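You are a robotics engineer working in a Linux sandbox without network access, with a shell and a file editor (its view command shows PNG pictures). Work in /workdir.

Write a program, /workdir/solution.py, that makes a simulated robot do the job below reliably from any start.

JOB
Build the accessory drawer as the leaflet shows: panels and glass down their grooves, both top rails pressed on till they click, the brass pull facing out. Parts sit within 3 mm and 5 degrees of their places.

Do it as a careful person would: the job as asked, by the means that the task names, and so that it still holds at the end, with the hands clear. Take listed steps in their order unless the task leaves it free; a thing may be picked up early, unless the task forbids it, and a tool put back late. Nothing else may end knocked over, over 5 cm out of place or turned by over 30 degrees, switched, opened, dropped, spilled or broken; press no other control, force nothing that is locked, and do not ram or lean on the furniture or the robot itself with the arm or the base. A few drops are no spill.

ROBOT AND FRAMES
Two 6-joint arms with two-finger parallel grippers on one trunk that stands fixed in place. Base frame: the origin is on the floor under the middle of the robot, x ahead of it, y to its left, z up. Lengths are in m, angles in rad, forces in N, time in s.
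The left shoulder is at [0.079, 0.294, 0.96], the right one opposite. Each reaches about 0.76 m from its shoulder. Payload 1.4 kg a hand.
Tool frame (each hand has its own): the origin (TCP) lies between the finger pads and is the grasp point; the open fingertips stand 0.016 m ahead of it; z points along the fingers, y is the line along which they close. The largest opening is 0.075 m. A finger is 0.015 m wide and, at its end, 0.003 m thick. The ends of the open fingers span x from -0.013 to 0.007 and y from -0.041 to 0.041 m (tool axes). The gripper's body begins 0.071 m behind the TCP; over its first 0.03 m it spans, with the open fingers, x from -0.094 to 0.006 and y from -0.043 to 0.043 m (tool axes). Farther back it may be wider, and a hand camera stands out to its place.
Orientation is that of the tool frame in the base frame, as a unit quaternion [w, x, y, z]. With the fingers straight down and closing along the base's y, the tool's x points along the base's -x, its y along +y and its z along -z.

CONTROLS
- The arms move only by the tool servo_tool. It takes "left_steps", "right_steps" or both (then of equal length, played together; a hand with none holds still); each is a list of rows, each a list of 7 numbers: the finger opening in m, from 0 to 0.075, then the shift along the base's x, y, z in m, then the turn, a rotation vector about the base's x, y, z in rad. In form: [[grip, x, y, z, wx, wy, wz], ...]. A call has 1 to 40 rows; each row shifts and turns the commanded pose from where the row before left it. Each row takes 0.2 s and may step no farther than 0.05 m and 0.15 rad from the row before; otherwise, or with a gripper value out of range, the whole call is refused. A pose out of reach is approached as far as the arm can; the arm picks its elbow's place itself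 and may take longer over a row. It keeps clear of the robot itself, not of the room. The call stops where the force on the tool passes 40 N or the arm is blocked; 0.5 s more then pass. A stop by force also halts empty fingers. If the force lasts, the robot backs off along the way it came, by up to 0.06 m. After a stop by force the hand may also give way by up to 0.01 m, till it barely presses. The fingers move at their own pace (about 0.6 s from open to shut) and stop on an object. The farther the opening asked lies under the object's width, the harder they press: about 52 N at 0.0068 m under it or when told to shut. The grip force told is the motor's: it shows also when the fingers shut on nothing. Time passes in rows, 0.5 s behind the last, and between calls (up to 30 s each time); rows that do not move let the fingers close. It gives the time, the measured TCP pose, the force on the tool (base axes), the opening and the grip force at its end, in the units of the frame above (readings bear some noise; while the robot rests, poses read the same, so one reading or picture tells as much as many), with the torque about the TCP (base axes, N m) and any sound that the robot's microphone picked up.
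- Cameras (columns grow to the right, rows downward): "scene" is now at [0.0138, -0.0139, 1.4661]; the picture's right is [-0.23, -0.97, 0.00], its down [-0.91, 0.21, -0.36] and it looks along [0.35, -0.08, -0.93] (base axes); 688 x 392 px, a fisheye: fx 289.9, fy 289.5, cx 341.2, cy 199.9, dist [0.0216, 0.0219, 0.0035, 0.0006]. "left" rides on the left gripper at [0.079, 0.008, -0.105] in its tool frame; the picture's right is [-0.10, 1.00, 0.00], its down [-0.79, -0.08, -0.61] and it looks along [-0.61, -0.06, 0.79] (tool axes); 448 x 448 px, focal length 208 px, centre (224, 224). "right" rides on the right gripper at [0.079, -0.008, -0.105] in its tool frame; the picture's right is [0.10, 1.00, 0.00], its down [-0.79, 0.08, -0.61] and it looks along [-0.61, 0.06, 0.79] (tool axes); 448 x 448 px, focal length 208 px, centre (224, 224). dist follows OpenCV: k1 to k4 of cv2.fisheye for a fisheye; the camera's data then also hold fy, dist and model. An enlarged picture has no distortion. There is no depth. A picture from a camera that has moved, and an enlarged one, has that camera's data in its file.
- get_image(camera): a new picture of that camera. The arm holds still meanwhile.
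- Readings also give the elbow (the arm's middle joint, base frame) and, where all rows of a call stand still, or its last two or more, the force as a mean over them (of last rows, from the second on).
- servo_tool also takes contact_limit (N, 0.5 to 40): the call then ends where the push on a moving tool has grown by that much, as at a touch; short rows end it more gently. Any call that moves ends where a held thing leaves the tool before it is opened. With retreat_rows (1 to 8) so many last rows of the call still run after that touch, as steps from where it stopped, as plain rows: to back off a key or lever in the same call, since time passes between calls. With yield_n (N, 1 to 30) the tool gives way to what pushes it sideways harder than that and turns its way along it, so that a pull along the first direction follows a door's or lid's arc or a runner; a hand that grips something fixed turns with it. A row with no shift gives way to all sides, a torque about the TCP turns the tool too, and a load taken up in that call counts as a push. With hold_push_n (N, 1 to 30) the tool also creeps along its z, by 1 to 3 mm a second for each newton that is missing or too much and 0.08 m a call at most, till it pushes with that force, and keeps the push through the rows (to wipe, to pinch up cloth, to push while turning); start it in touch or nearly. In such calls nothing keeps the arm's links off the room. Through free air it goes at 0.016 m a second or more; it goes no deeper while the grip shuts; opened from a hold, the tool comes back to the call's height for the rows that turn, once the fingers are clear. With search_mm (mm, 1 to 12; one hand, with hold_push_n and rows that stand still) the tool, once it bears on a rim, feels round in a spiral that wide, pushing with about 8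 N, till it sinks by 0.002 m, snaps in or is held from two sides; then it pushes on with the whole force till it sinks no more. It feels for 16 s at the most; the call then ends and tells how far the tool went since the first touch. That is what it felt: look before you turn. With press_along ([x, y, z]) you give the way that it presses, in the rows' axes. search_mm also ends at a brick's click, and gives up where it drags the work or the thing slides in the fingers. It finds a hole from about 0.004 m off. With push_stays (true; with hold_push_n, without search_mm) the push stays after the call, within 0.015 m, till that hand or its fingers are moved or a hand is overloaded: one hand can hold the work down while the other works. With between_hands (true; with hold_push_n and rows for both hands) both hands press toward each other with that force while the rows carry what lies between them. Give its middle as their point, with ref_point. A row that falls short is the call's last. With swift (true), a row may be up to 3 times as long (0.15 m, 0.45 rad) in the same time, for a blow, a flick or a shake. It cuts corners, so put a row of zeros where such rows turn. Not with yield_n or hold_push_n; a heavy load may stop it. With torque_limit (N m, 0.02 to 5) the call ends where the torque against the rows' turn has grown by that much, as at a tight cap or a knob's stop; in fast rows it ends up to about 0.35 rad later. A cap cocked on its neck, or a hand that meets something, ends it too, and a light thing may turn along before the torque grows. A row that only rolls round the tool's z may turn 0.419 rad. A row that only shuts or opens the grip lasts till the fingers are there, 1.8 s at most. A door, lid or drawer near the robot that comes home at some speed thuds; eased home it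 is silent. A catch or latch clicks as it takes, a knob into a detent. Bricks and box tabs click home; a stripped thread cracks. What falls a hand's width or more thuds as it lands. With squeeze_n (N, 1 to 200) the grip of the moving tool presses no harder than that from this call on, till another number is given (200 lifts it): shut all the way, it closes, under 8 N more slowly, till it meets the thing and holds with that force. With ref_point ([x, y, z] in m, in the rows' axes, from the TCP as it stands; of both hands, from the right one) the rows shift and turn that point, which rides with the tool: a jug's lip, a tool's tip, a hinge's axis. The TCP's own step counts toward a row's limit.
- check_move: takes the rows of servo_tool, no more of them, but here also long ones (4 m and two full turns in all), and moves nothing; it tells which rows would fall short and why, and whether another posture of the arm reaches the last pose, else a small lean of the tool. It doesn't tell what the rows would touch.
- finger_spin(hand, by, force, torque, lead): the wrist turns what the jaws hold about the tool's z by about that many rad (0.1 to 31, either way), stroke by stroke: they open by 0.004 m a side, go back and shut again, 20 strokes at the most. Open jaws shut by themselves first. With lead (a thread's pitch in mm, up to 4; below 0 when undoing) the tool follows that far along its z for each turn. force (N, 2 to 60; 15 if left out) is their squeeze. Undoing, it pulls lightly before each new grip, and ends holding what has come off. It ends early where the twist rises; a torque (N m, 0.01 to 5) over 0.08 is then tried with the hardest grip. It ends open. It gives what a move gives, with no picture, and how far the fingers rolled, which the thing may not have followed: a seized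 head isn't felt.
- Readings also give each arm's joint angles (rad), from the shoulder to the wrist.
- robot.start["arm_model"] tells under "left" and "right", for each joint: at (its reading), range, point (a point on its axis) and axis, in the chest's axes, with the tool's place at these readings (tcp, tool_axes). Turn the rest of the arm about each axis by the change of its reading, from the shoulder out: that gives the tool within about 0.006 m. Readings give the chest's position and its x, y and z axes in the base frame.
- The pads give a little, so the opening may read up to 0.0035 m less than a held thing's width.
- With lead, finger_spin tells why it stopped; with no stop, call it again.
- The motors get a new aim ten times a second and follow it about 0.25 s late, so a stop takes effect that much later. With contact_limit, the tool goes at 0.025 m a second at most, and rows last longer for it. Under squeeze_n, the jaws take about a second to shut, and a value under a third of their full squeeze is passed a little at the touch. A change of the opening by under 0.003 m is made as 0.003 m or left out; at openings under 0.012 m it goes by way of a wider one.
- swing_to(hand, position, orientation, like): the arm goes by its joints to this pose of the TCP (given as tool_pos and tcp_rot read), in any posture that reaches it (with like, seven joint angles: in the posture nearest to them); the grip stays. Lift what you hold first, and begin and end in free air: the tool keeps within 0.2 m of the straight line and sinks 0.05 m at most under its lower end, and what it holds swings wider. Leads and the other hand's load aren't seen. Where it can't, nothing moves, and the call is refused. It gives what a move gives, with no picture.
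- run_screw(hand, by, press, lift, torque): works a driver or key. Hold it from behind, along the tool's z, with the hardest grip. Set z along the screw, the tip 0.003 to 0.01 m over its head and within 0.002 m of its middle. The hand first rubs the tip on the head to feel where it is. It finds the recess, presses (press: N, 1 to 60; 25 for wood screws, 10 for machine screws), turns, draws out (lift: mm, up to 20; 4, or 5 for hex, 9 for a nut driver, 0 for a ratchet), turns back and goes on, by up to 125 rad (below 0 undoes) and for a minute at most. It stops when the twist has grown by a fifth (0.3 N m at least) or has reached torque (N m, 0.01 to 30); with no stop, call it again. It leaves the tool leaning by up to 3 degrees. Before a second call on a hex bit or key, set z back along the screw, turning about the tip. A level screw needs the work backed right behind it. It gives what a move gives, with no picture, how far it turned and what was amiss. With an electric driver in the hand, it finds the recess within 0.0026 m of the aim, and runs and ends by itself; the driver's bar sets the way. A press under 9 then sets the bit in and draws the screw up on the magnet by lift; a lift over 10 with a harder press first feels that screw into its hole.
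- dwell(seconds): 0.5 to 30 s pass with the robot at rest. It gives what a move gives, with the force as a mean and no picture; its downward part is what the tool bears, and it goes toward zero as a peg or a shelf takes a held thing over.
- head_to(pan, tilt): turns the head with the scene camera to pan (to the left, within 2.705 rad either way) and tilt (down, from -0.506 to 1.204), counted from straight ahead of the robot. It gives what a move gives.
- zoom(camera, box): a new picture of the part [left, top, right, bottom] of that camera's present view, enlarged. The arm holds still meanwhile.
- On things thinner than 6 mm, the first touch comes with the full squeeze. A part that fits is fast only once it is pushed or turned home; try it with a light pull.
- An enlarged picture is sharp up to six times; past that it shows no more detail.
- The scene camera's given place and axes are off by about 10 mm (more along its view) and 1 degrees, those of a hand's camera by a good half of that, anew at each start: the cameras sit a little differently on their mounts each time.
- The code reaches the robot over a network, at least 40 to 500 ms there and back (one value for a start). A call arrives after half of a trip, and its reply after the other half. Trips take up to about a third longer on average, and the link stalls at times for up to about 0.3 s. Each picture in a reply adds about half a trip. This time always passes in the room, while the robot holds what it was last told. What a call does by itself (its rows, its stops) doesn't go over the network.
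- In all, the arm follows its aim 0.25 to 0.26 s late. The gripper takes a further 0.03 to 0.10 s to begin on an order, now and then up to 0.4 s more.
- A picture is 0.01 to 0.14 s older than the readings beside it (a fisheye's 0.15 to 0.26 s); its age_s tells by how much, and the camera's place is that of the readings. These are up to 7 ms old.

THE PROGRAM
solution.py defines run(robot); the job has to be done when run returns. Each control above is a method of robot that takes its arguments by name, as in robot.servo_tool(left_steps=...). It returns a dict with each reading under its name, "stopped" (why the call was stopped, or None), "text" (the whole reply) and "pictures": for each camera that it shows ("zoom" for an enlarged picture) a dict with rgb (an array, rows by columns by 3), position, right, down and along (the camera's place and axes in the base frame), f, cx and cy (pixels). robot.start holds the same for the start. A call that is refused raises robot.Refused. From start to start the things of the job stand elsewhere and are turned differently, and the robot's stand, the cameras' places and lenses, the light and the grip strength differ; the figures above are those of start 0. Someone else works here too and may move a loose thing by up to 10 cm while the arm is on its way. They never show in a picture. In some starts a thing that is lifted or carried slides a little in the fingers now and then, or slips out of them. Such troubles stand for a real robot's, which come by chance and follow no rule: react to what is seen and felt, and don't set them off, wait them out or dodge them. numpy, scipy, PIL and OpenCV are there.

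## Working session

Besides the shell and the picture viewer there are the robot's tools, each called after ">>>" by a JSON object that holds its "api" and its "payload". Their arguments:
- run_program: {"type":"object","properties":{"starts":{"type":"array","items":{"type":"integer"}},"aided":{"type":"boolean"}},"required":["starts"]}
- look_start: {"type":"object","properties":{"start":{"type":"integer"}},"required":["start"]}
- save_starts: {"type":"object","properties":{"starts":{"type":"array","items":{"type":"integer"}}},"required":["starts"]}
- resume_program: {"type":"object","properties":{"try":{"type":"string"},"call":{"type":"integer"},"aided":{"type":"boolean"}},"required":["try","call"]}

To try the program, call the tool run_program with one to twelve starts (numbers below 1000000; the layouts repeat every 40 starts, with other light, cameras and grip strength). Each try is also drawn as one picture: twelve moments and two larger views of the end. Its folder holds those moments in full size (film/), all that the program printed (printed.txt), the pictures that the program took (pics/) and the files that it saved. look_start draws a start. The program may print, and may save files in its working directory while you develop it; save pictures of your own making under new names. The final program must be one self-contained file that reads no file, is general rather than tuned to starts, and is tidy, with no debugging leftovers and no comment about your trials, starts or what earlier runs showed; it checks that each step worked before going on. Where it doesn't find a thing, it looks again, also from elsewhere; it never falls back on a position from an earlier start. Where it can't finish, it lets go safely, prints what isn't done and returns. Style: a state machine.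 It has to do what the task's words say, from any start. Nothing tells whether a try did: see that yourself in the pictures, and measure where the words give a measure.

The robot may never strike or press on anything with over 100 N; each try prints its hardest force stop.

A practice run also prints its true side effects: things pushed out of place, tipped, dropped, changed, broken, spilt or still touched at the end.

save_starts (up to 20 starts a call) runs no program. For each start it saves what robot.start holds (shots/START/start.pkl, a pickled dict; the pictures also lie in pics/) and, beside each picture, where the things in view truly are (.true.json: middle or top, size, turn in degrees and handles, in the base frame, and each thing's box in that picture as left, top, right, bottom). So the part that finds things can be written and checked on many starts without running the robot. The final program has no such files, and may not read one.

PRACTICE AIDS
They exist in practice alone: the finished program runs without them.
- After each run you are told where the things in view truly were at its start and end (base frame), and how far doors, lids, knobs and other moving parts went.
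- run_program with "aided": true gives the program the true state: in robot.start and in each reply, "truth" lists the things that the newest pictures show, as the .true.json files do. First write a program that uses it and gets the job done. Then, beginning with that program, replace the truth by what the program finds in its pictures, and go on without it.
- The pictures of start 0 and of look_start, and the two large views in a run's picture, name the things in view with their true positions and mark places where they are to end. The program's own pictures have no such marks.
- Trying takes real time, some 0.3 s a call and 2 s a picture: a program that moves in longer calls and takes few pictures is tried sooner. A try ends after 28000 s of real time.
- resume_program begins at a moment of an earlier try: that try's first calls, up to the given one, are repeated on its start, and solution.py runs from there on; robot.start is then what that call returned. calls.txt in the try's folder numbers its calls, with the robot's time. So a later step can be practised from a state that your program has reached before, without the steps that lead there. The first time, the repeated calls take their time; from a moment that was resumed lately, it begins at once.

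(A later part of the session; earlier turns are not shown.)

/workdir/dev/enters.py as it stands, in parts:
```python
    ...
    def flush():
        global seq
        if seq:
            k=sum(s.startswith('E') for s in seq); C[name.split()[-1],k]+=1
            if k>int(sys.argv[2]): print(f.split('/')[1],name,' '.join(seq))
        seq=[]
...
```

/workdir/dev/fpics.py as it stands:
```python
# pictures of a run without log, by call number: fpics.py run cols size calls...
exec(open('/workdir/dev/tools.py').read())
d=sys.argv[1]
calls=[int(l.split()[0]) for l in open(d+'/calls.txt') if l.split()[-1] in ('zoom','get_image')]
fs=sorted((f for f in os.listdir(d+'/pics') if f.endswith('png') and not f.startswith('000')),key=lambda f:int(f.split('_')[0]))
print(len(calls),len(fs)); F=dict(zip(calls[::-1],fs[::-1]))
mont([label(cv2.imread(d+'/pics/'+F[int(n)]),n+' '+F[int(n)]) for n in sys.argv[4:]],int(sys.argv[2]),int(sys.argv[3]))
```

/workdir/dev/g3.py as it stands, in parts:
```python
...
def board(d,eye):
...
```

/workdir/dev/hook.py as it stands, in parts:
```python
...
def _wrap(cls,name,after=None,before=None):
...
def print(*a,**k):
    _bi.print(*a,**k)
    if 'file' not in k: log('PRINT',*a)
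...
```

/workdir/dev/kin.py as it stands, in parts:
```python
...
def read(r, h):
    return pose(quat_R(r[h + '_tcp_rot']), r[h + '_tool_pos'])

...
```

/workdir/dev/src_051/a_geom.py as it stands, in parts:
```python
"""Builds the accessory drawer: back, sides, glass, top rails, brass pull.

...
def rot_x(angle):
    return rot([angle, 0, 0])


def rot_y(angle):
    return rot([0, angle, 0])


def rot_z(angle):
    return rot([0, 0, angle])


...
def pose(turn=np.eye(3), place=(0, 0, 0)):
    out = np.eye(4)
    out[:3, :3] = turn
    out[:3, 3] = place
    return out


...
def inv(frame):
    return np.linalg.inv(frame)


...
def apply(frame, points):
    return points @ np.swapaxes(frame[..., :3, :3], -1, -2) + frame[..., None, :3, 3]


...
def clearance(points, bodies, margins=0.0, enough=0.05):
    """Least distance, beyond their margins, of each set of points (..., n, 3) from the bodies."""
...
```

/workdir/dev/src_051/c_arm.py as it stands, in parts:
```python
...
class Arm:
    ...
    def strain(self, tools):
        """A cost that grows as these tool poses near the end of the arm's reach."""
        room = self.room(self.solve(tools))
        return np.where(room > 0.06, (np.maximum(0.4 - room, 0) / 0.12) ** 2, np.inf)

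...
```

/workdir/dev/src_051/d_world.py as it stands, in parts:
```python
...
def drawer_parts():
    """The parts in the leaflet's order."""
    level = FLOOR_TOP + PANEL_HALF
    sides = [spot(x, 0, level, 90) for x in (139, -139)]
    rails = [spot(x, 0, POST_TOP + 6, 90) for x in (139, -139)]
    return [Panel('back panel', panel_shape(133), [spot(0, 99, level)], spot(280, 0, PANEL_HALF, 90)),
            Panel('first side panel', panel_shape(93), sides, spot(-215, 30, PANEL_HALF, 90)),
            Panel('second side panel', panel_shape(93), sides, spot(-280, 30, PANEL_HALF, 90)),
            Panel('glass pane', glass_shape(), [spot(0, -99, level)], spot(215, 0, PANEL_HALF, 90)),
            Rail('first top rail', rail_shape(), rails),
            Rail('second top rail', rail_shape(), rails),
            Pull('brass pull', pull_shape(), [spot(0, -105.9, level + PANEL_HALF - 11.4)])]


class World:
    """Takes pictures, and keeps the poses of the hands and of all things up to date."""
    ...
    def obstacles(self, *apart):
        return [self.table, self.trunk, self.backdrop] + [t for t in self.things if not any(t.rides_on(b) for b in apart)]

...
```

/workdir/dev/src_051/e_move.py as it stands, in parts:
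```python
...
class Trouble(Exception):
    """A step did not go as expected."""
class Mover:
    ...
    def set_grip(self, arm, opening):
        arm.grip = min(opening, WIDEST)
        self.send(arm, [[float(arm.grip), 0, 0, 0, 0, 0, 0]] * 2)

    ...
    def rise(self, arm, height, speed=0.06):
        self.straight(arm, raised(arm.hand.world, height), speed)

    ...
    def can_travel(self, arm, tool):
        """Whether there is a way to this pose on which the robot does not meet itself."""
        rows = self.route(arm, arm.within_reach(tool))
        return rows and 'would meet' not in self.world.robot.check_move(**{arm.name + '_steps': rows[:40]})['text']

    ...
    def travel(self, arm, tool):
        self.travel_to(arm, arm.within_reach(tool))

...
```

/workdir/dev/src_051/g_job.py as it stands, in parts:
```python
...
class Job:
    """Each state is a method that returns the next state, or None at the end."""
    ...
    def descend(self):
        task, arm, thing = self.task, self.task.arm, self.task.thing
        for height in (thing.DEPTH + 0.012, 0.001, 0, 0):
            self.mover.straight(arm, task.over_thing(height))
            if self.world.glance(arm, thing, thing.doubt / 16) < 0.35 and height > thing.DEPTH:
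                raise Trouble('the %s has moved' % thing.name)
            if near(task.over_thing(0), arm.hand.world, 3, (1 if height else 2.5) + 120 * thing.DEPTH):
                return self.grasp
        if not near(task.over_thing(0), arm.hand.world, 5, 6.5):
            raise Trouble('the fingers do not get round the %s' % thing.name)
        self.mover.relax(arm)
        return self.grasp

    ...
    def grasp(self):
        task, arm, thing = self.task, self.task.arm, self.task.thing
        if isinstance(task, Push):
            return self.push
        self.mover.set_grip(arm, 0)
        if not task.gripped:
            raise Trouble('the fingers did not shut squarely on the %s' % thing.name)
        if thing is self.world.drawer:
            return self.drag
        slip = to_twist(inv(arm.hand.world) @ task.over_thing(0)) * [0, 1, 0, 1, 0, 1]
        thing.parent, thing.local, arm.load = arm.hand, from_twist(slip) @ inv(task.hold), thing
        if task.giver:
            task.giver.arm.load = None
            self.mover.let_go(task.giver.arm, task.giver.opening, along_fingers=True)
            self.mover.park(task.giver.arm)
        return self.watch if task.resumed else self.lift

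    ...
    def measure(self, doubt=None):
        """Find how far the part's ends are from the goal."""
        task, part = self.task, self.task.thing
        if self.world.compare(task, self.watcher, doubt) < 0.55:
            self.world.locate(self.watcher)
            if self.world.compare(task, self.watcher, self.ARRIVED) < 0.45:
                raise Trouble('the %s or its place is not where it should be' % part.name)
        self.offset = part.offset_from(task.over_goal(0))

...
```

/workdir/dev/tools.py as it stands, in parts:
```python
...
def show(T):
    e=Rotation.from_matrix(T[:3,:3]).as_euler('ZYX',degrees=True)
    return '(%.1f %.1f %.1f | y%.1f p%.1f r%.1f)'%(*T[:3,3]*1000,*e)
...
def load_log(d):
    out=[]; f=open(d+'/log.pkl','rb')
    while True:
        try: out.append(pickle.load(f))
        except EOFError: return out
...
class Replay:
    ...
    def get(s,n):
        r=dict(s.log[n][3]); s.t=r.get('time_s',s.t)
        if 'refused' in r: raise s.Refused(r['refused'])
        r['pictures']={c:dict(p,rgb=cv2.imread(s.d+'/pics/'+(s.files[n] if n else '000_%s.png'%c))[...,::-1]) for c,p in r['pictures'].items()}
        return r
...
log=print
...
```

View /tmp/a.png

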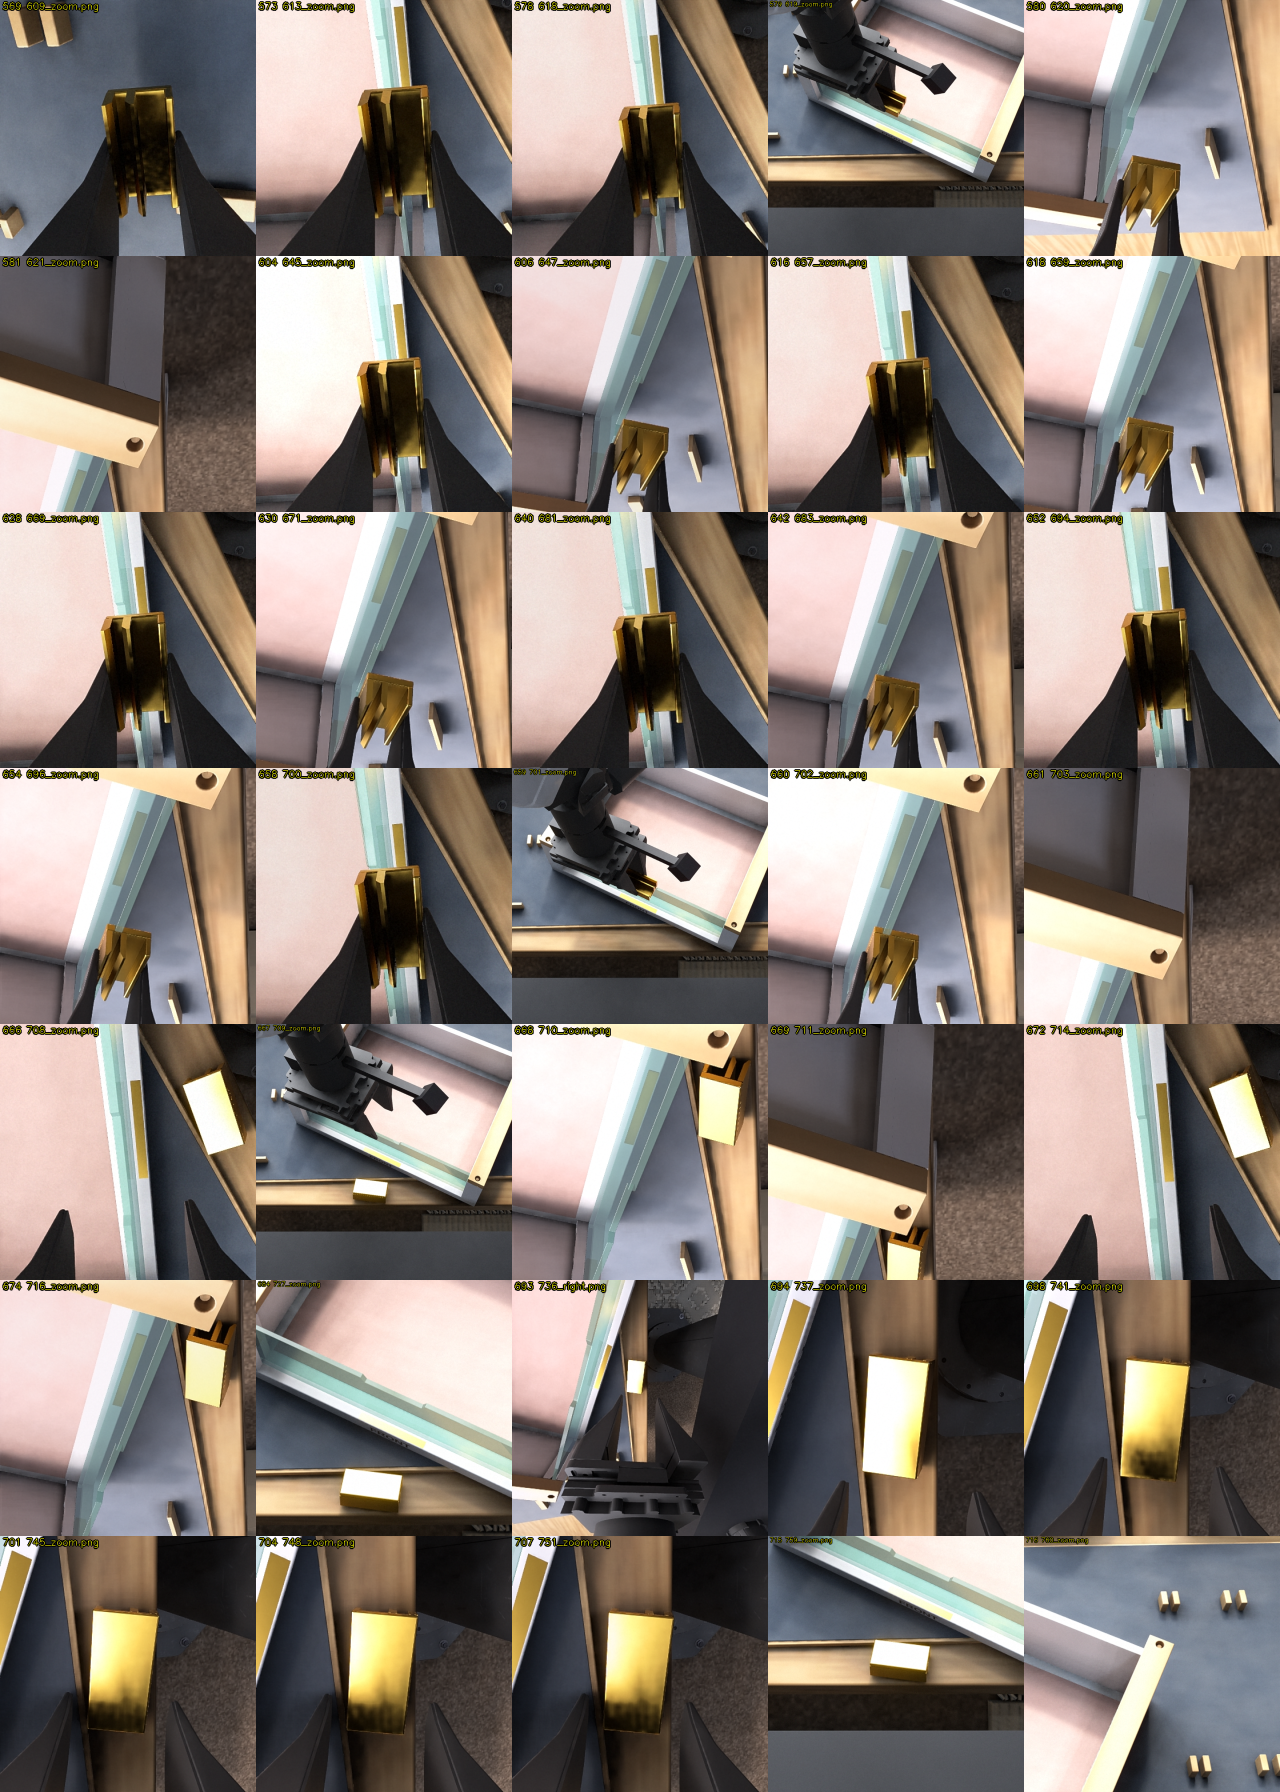

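```bash
cd /workdir && ls runs | cut -d_ -f1 | sort | uniq -c | tr '\n' ' '; echo; ls runs/*/log.pkl | cut -d/ -f2 | cut -d_ -f1 | sort | uniq -c | tr '\n' ' '; echo; du -sh runs; df -h /workdir | tail -1; ls dev | tr '\n' ' '; echo; cat dev/rec.py dev/hook.py
```

```text
      1 004       1 005       1 006       1 007       4 008      12 009       1 010       1 011       2 012       2 013       2 014       4 015       4 016       1 017       6 018       8 019      10 020      10 021      12 022       4 023      12 024      10 025       6 026       8 027      12 028      12 029       1 030       1 031      12 032      12 033       2 034      12 035      12 036      12 037      12 038      12 039       1 040       1 041       1 042       1 043       1 044       1 045       4 046      12 047      12 049      12 050      10 051      10 052 
     12 009       1 010       2 012       2 013       2 014       4 015       4 016       6 018       8 019      10 020      10 021      12 022       4 023      12 024      10 025       6 026       8 027      12 028      12 029      12 032       2 034      12 035      12 036      12 037      12 038      12 039       1 045       4 046      12 047      12 049      12 050      10 051 
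9.6G	runs
/dev/vda        252G   12G   70G  15% /
at.py atconf.py bench.py c1.pkl c2.pkl calib.py calibs.py calls.py cases.py checks.py cmp.py conf conf1.py conf2.py drop.py drop2.py e1.py e2.py e3.py e4.py e5.py e6.py e7.py e8.py e9.py ed.py elbows.py ends.py enters.py fallen.py fallen2.py fault.py feas.py fing.py flip.py fliptest.py fpics.py fworld.py g1.py g2.py g3.py geo.py hook.py kin.py looks.py mem.py mk mkpull.py mont.py moved.py ovsets.py path.py pic.py pics.py plate.py pseudo.py pulldim.py pullfind.py pullseq.py pullsets.pkl pullsim.py pulltest.py reach.py rec.py recov.py replay.py seg.sh selfc.py simplan.py snap.py snaps solution_033.py src_026 src_032 src_033 src_035 src_037 src_038 src_039 src_046b src_047 src_048 src_050 src_051 src_before_handover t1.py tools.py track.py verify.py 
import pickle as _pk, time as _tm
class Recorder:
    def __init__(s,robot):
        s._r=robot; s.start=robot.start; s.Refused=robot.Refused; s.n=0; s.f=open('log.pkl','wb'); s.truth={}; s.t=0
        s._put('start',{},robot.start)
    def _put(s,name,args,r):
        r=dict(r); r['pictures']={c:{k:v for k,v in p.items() if k!='rgb'} for c,p in r.get('pictures',{}).items()}
        s.t=r.get('time_s',s.t)
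        _pk.dump((s.n,name,args,r),s.f); s.f.flush()
    def __getattr__(s,name):
        def call(**a):
            s.n+=1
            try: r=getattr(s._r,name)(**a)
            except s.Refused as e:
                s._put(name,a,{'refused':str(e)}); raise
            s._put(name,a,r); return r
        return call
def show(T):
    e=Rotation.from_matrix(T[:3,:3]).as_euler('ZYX',degrees=True)
    return '(%.1f %.1f %.1f | y%.1f p%.1f r%.1f)'%(*T[:3,3]*1000,*e)
def tw(T):
    t=to_twist(T); return '[%.1f %.1f %.1f|%.1f %.1f %.1f]'%(*t[:3]/DEG,*t[3:]/MM)
def sd(c):
    t=np.sqrt(np.diag(c)); return '<%.2f %.2f %.2f deg %.2f %.2f %.2f mm>'%(*t[:3]/DEG,*t[3:]/MM)
_logf=None
def log(*a):
    global _logf
    if _logf is None: _logf=open('dbg.txt','w')
    print(*a,file=_logf,flush=True)
np.set_printoptions(precision=2,suppress=True,linewidth=170)
np.set_printoptions(precision=2,suppress=True,linewidth=170)
import functools as _ft
def _wrap(cls,name,after=None,before=None):
    f=getattr(cls,name)
    @_ft.wraps(f)
    def g(s,*a,**k):
        if before: before(s,*a,**k)
        r=f(s,*a,**k)
        if after: after(s,r,*a,**k)
        return r
    setattr(cls,name,g)
def _nm(b): return getattr(b,'name','board')
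_fits=[]
_wrap(World,'fit',lambda w,r,*a: _fits.append(r))
def _obs(w,shows,views,marks,thing=None,doubts=None):
    arms=[a for a in w.arms if any(v.camera is a.camera for v in views)]
    k=int(np.argmax([f.support()-0.04*i for i,f in enumerate(_fits)])); fit=w._last=_fits[k]
    sup=lambda bs:'/'.join('%02.0f'%(100*fit.support(bs,[v])) for v in views)
    log('  ',w.robot.n,'obs'+['','nW','mwX'][len(_fits)-1][k:k+1],' '.join(a.name[0]+tw(inv(a.tool)@a.hand.world) for a in arms),'M',sup(marks),*(['T',sup([thing]),'d'+tw(inv(thing.prior)@thing.local)] if thing else []))
_wrap(World,'observe',_obs,lambda *a: _fits.clear())
_wrap(World,'best_pose',lambda w,r,b,fr,d,v: log('  ',w.robot.n,'best',_nm(b),'%.2f'%r,show(b.world)),lambda *a: _fits.clear())
_wrap(World,'resting_pose',lambda w,r,b,*a: log('  ',w.robot.n,'rest',_nm(b),'%.2f'%r,show(b.world)) if b.failures else None)
_wrap(World,'front_marks',lambda w,r,f: log('   marks %.1f'%r))
_wrap(World,'listen',lambda w,r,rd: log('  ',w.robot.n,'HEARD',rd['heard']) if rd.get('heard') else None)
def _task(p,t):
    if t: log(type(t).__name__.upper().replace('TRANSFER','TASK'),t.thing.name,t.arm.name,'to',t.base and _nm(t.base),'take',show(t.take),*([] if t.goal is None else ['goal',show(t.goal if t.goal.ndim==2 else t.goal[-1]),t.goal.shape[:-2]]))
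_wrap(Job,'approach',None,lambda j: (log(j.robot.n,'%.0fs'%j.robot.t,'APPROACH'), j.task.giver and (_task(0,j.task),log('   meeting',show(j.task.thing.world)))))
_wrap(Planner,'next_transfer',_task)
_wrap(Mover,'can_travel',lambda m,r,a,t: log('   lookout',r and show(t)))
_wrap(Job,'measure',lambda j,r,d=None: log('      OFF',(j.offset/MM).ravel().round(1),'roll %.1f'%(to_twist(inv(j.task.over_goal(0))@j.task.thing.world)[0]/DEG),'lead',((j.task.arm.aim-j.task.arm.tool)[:3,3]/MM).round(0),'inhand',tw(j.task.hold@inv(j.task.arm.hand.world)@j.task.thing.world)))
_wrap(Mover,'set_grip',lambda m,r,a,o: log('   grip',a.opening))
_wrap(Mover,'press',lambda m,r,a,f: log('   push',f,a.force,show(a.tool),show(a.aim)))
_wrap(Arm,'update',lambda a,r,rd: setattr(a,'force',np.array(rd[a.name+'_contact_force'])))
for _n,_f in list(vars(Job).items()):
    if callable(_f) and _f.__code__.co_argcount==1 and _n not in ('run','check_load') and not hasattr(_f,'__wrapped__'):
        _wrap(Job,_n,None,lambda j,_n=_n: log(j.robot.n,'%.0fs'%j.robot.t,_n.upper()))
import builtins as _bi
def print(*a,**k):
    _bi.print(*a,**k)
    if 'file' not in k: log('PRINT',*a)
def run(robot):
    global JOB
    JOB=Job(Recorder(robot))
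    try: JOB.run()
    except Exception:
        import traceback; log(traceback.format_exc()); print('CRASH',traceback.format_exc()[-300:])
```

```bash
cd /workdir && export OMP_NUM_THREADS=1 && python dev/fpics.py runs/052_start401 6 213 31 35 39 42 66 69 73 76 80 85 100 101 102 103 104 105 497 498 506 509 512 516 519 523 527 537 546 549 552 555 559 562 565 570 
```

```text
551 551
```

View /tmp/a.png

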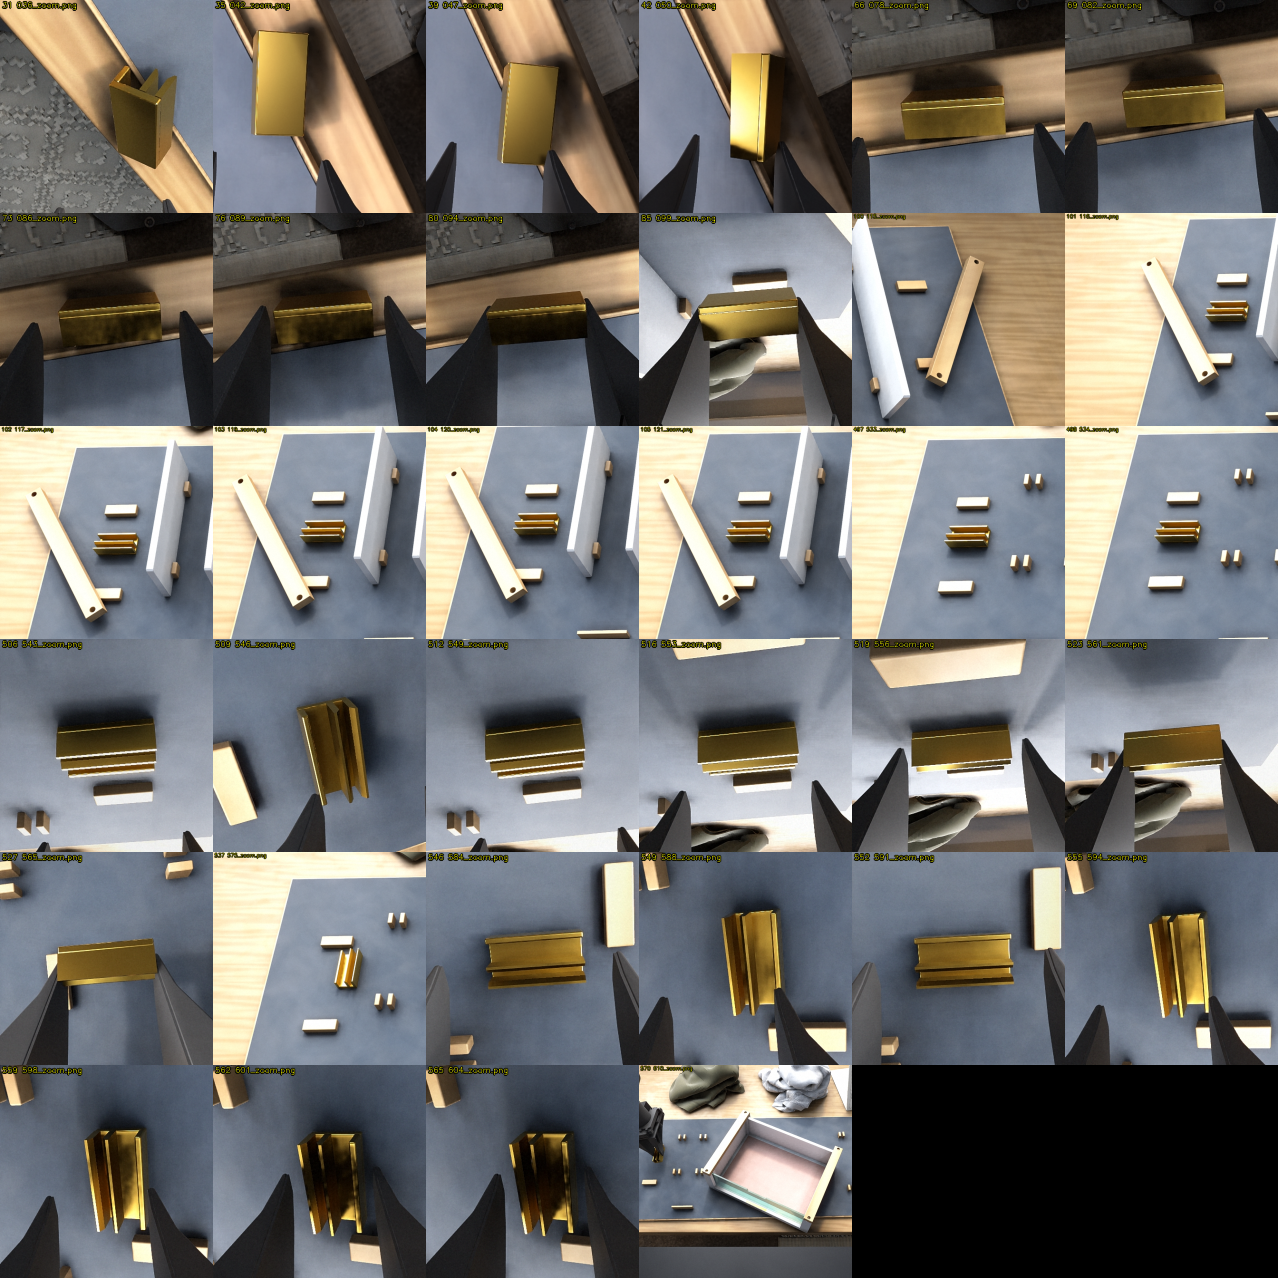

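```bash
cd /workdir && for b in 033 035 036 037 038 039 047 049 051 052; do for d in runs/${b}_*; do n=$(grep -vc "is built" $d/printed.txt); if [ $n -gt 0 ]; then echo "$(basename $d | sed 's/_start/:/') $(tail -1 $d/printed.txt | cut -c1-8) $(grep -v 'is built\|Not done' $d/printed.txt | sed 's/the \(left\|right\) arm was stopped: stopped in row [0-9]* ([a-z]* hand)://; s/; the commanded.*//; s/the held thing left the tool/SLIP/; s/the fingers did not shut squarely on the/nosq/; s/the fingers do not get round the/noround/; s/or its place is not where it should be/lost/; s/ the / /g; s/brass //; s/ pane\b//; s/ side panel/ side/; s/ top rail/ rail/; s/does not show in hand/noshow/' | cut -c1-44 | head -4 | tr '\n' '|')"; fi; done; done
```

```text
033:106 The draw lift:  SLIP|lift:  SLIP|
033:108 The draw align: back panel lost|align: back panel lost|carry: back panel noshow|align: back panel lost|
033:110 The draw descend: pull has moved|descend: right hand is held up|check: pull does not sit in its place|
035:110 The draw carry:  SLIP|
035:115 The draw carry:  SLIP|
035:117 The draw grasp: nosq pull|
035:119 The draw carry:  SLIP|
035:120 The draw lift:  SLIP|carry:  SLIP|lift:  SLIP|
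036:125 The draw check: back panel does not sit in its place|
036:126 The draw grasp: nosq second rail|grasp: nosq second rail|grasp: nosq second rail|
036:127 The draw approach: pull is not where it was seen|lift:  SLIP|
036:128 The draw approach: pull is not where it was seen|
036:130 The draw lift:  SLIP|
036:133 The draw carry:  SLIP|solution.py:2428: UserWarning: Gimbal lock d|  _wrap(Job,'approach',None,lambda j: (log(j|carry:  SLIP|
037:136 The draw look_round: right arm has no free way|look_round: right arm has no free way|
037:137 The draw lift:  SLIP|carry:  SLIP|
037:138 The draw align: first side lost|
037:140 The draw check: second side does not sit in its place|
037:141 The draw lower: back panel has left its guides|
038:147 The draw descend: noround pull|
038:151 The draw approach: pull is not where it was seen|
038:152 The draw enter: pull lost|
038:153 The draw check: pull lost|
038:154 The draw approach: pull is not where it was seen|
039:124 The draw enter: first rail does not go in|lift:  SLIP|
039:163 The draw carry:  SLIP|
039:164 The draw approach: pull is not where it was seen|
047:171 The draw approach: second rail is not where it was se|
047:173 The draw lift:  SLIP|
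047:174 The draw drag: drawer does not follow hand|carry:  SLIP|carry:  SLIP|approach: pull is not where it was seen|
047:177 Not done descend: left hand is held up|descend: left hand is held up|descend: left hand is held up|descend: left hand is held up|
047:201 The draw grasp: nosq pull|grasp: nosq pull|
049:177 The draw lift:  SLIP|descend: pull has moved|
049:178 Not done check: back panel does not sit in its place|align: back panel lost|align: back panel lost|align: back panel lost|
049:179 Not done enter: back panel does not go in|enter: back panel does not go in|enter: back panel does not go in|enter: back panel does not go in|
049:180 The draw carry:  SLIP|approach: left arm has no free way|solution.py:2484: UserWarning: Gimbal lock d|  _wrap(Job,'approach',None,lambda j: (log(j|
049:181 The draw carry:  SLIP|solution.py:2484: UserWarning: Gimbal lock d|  _wrap(Job,'approach',None,lambda j: (log(j|check: second side does not sit in its place|
049:182 The draw carry:  SLIP|lift:  SLIP|
049:305 The draw approach: pull is not where it was seen|check: pull does not sit in its place|
049:315 Not done carry:  SLIP|search: glass is not to be seen|search: glass is not to be seen|plan: no hand can bring glass to its place|
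051:178 The draw carry:  SLIP|
051:188 The draw lift:  SLIP|lift: pull noshow|recover:  SLIP|
051:189 The draw align: second side cannot be held over its p|align: second side cannot be held over its p|align: second side cannot be held over its p|
052:400 The draw descend: noround first side|descend: noround first side|
052:401 Not done grasp: nosq pull|lay_down:  SLIP|check: pull lost|descend: noround pull|
052:408 The draw descend: pull has moved|
052:409 Not done carry:  SLIP|grasp: nosq glass|search: glass is not to be seen|search: glass is not to be seen|
```

```bash
cd /workdir && cat dev/flip.py; cat dev/pulltest.py | head -30; cat src/e_move.py
```

```text
# practice only: one rail is taken to be upside down at first, so that the program itself turns it upside down
_plan=Job.plan; _st={}
def plan(j):
    k=_st.setdefault('k',4+int(j.robot.start['pictures']['scene']['rgb'].sum())%2)
    p=j.world.to_do[0]
    if p is j.world.parts[k] and 'did' not in _st:
        _st['did']=p.overturned=True; print('TEST flips',p.name)
    return _plan(j)
Job.plan=plan
exec(open('dev/tools.py').read())
for s,w,views,T in det_sets():
    for t,v,f in T:
        if t['name'][:2]!='br': continue
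        p=w.parts[6]; t0=time.time()
        r=w.resting_pose(p,p.tilted(f),p.DOUBT,[v]); e=Rotation.from_matrix(p.world[:3,:3]).as_euler('ZYX',degrees=True)
        bad=abs((e[0]-t['yaw']+180)%360-180)>15 or abs(e[2]-t['tilt'])>20
        print('%d:%.2f%s'%(s,r,' BAD y%.0f r%.0f'%(e[0]-t['yaw'],e[2]) if bad else ''),end='; ',flush=True)
# ---------------------------------------------------------------- moving

class Trouble(Exception):
    """A step did not go as expected."""


class Mover:
    """Moves one arm at a time, to poses that are meant truly and not as read."""

    def __init__(self, world):
        self.world = world

    def send(self, arm, rows):
        for first in range(0, len(rows), 40):
            batch = rows[first:first + 40]
            reply = self.world.robot.servo_tool(**{arm.name + '_steps': batch})
            self.world.update(reply)
            for row in batch:
                arm.aim = pose(rot(row[4:]) @ arm.aim[:3, :3], arm.aim[:3, 3] + row[1:4])
            if reply['stopped']:
                arm.aim = arm.tool
                raise Trouble('the %s arm was stopped: %s' % (arm.name, reply['stopped']))

    def set_grip(self, arm, opening):
        arm.grip = min(opening, WIDEST)
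        self.send(arm, [[float(arm.grip), 0, 0, 0, 0, 0, 0]] * 2)

    def straight(self, arm, tool, speed=0.06):
        if (arm.tool - arm.aim)[2, 3] > 0.035 and tool[2, 3] < arm.hand.world[2, 3]:
            raise Trouble('the %s hand is held up' % arm.name)
        self.send(arm, rows_through([arm.tool, arm.tool_at(arm.within_reach(tool))], arm.grip, speed))

    def rise(self, arm, height, speed=0.06):
        self.straight(arm, raised(arm.hand.world, height), speed)

    def lift_clear(self, arm):
        """Raise the load straight out of whatever stands around it."""
        heights = np.arange(0.035, 0.12, 0.02)
        free = clearance(arm.load.hull + heights[:, None, None] * [0, 0, 1], self.world.obstacles(arm.hand))
        self.rise(arm, heights[np.minimum(free, 0.008).argmax()])

    def draw_in(self, arm):
        """Bring a load from the table's edge in over the board while it is still low."""
        board = self.world.board.world
        lacking = -0.09 - (inv(board) @ arm.load.world)[1, 3]
        for inward, aside in product(np.arange(min(lacking, 0.1), 0.025, -0.02), (0, 0.04, -0.04, 0.08, -0.08)):
            tools = np.array([shift(*board[:3, :2] @ [aside, inward] * share) @ arm.hand.world for share in np.linspace(0.2, 1, 9)])
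            if arm.strain(tools[-1]) < 6 and clearance(apply(tools, arm.laden_hull), self.world.obstacles(arm.hand)).min() > 0.012:
                return self.straight(arm, tools[-1])

    def let_go(self, arm, opening, along_fingers=False):
        """Open the fingers and draw them away."""
        self.relax(arm)
        if arm.load:
            arm.load.attach(None)
        arm.load = None
        self.set_grip(arm, opening)
        above = drawn_back(arm.hand.world, 0.055, along_fingers)
        self.straight(arm, above)
        if not near(above, arm.hand.world, 10, 12):
            self.straight(arm, above)
        arm.aim = arm.tool

    def relax(self, arm):
        """Take back what the soft arm was told beyond what it touches."""
        if not near(arm.aim, arm.tool, 1, 2):
            self.send(arm, rows_through([arm.aim, arm.tool], arm.grip, 0.06))

    def press(self, arm, force):
        """Push the load straight down with this force."""
        aim = arm.wound_up(arm.load.world[:3, 3], [0, 0, -force])
        self.send(arm, rows_through([arm.aim, aim], arm.grip, 0.03))

    def sweep(self, arm, stops):
        """Readings along a path that is straight in the joints between these stops."""
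        return [arm.tool_at(a + (b - a) * share) for a, b in chain(stops)
                for share in np.linspace(0, 1, int(abs(b - a).max() / 0.04) + 2)]

    def lifted(self, arm, angles, height):
        """Stops on the way straight up from these joint angles, until the tool is at this height."""
        tool = arm.tool_at(angles)
        rises = np.arange(height - tool[2, 3], 0, -0.04)[::-1]
        return [angles] + [arm.nearest_angles(raised(tool, rise)) for rise in rises]

    def route(self, arm, angles):
        """Rows that lead to these joint angles over whatever lies between, or None."""
        points = arm.laden_hull
        obstacles = self.world.obstacles(arm.hand) + self.world.other(arm).bodies
        best = (-np.inf, None)
        for height in BOARD_TOP + np.array([0, 0.08, 0.12, 0.15, 0.18, 0.21, 0.24, 0.28, 0.32]):
            path = self.sweep(arm, self.lifted(arm, arm.angles, height) + self.lifted(arm, angles, height)[::-1])
            truly = np.array([tool @ arm.correction(tool) for tool in path])
            spots = apply(truly, points)
            free = clearance(spots, obstacles)
            wanted = np.min([free[end] + 0.2 * norm((spots - spots[end])[..., :2]).max(1) for end in (0, -1)], 0)
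            spare = (free - np.minimum(wanted - 0.004, 0.025)).min()
            if spare > best[0] and free.min() > min(0.004, free[0], free[-1]) - 0.003:
                best = spare, path
            if best[0] >= 0:
                break
        return best[1] and rows_through([arm.tool] + best[1][1:], arm.grip, 0.15 if arm.load else 0.2)

    def can_travel(self, arm, tool):
        """Whether there is a way to this pose on which the robot does not meet itself."""
        rows = self.route(arm, arm.within_reach(tool))
        return rows and 'would meet' not in self.world.robot.check_move(**{arm.name + '_steps': rows[:40]})['text']

    def travel_to(self, arm, angles):
        rows = self.route(arm, angles)
        if not rows:
            raise Trouble('the %s arm has no free way' % arm.name)
        self.send(arm, rows)
        arm.aim = arm.tool

    def travel(self, arm, tool):
        self.travel_to(arm, arm.within_reach(tool))

    def park(self, arm):
        if not arm.parked:
            self.travel_to(arm, arm.rest_angles)

    def park_both(self, first):
        """Park the arms, this one first unless the other is in its way."""
        if not (first.parked or self.route(first, first.rest_angles)):
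            first = self.world.other(first)
        self.park(first)
        self.park(self.world.other(first))
```

```bash
cd /workdir && python - <<'EOF'
exec(open('dev/tools.py').read())
L=load_log('runs/051_start193')
seen=set()
for e in L:
    for t in e[3].get('truth',[]) or []:
        if t['name'][:2]=='br' and len(seen)<3 and str(t['centre']) not in seen: seen.add(str(t['centre'])); print(e[0],e[1],t)
EOF
cat > dev/tumble.py <<'EOF'
# practice only: the pull is dropped tumbling again and again; each time it has to end upright in the hand
World.to_do=property(lambda w:[w.parts[6]]+w.parts[:6])
_carry=Job.carry; _st={'n':0}; _cases=open('cases.pkl','wb')
def _truth(w,name):
    r=w.robot.get_image(camera='scene'); return [(t['centre'],t.get('yaw'),t.get('tilt')) for t in r.get('truth',[]) if name in t['name']]
def _case(w,part,frames,doubt,views):
    if isinstance(part,Pull):
        B=[w.head,w.board,w.drawer]+w.parts+[b for a in w.arms for b in a.bodies]
        _pk.dump(dict(local=[b.local for b in B],parent=[None if b.parent is None else B.index(b.parent) for b in B],found=[p.found for p in w.parts],done=[p.done for p in w.parts],
          tool=[a.tool for a in w.arms],load=[None,None],ns=[w.robot.n],cams=[0 if views[0].camera is w.head else 1+[a.camera for a in w.arms].index(views[0].camera)],cam=views[0].camera.world,frames=frames,doubt=doubt),_cases); _cases.flush()
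_wrap(World,'resting_pose',None,_case)
def carry(j):
    t=j.task; a=t.arm; p=t.thing; w=j.world
    rng=_st.setdefault('rng',np.random.default_rng(int(j.robot.start['pictures']['scene']['rgb'].sum())))
    if t.base is w.drawer:
        tr=[(t['centre'],t.get('yaw'),t.get('tilt')) for t in w.robot.get_image(camera=a.name).get('truth',[]) if 'pull' in t['name']]
        print('TEST held %d believed'%_st['n'],show(p.world),'true',tr)
        _st['n']+=1
        if _st['n']>4: j.mover.rise(a,-0.02); return None
        for _ in range(3000):
            c=apply(w.board.world,np.array([[rng.choice([-1,1])*rng.uniform(.3,.39),rng.uniform(-.06,.1),rng.uniform(.05,.12)]]))[0]
            turn=rot_z(rng.uniform(-3.2,3.2))@rot_x(rng.choice([-1,1])*rng.uniform(.5,2))@rot_y(rng.uniform(-.5,.5))
            tool=pose(turn,c)@inv(p.local)
            if a.strain(tool)<3 and clearance(apply(tool,a.laden_hull),w.obstacles(a.hand))>0.02 and j.mover.can_travel(a,tool): break
        j.mover.travel(a,tool)
        log('DROP',p.name,show(p.world)); j.troubles=0; p.failures=[]; t.setbacks=0
        j.mover.set_grip(a,0.06); raise Trouble('TEST let go')
    return _carry(j)
Job.carry=carry
_wrap(World,'refresh',lambda w,r: log('   BELIEVED',w.parts[6].found,show(w.parts[6].world),'TRUE',_truth(w,'pull')))
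EOF
sh dev/mk dev/tumble.py
```

```text
0 start {'name': 'brass pull', 'centre': [0.327, 0.061, 0.756], 'size': [0.048, 0.025, 0.018], 'yaw': 125.0, 'tilt': 16, 'foot_top_z': [0.744, 0.768]}
40 servo_tool {'name': 'brass pull', 'centre': [0.322, 0.065, 0.785], 'size': [0.048, 0.025, 0.018], 'yaw': 125.0, 'tilt': 14, 'foot_top_z': [0.772, 0.797]}
44 servo_tool {'name': 'brass pull', 'centre': [0.369, 0.214, 0.798], 'size': [0.048, 0.025, 0.018], 'yaw': 91.0, 'tilt': 22, 'foot_top_z': [0.785, 0.811]}
```

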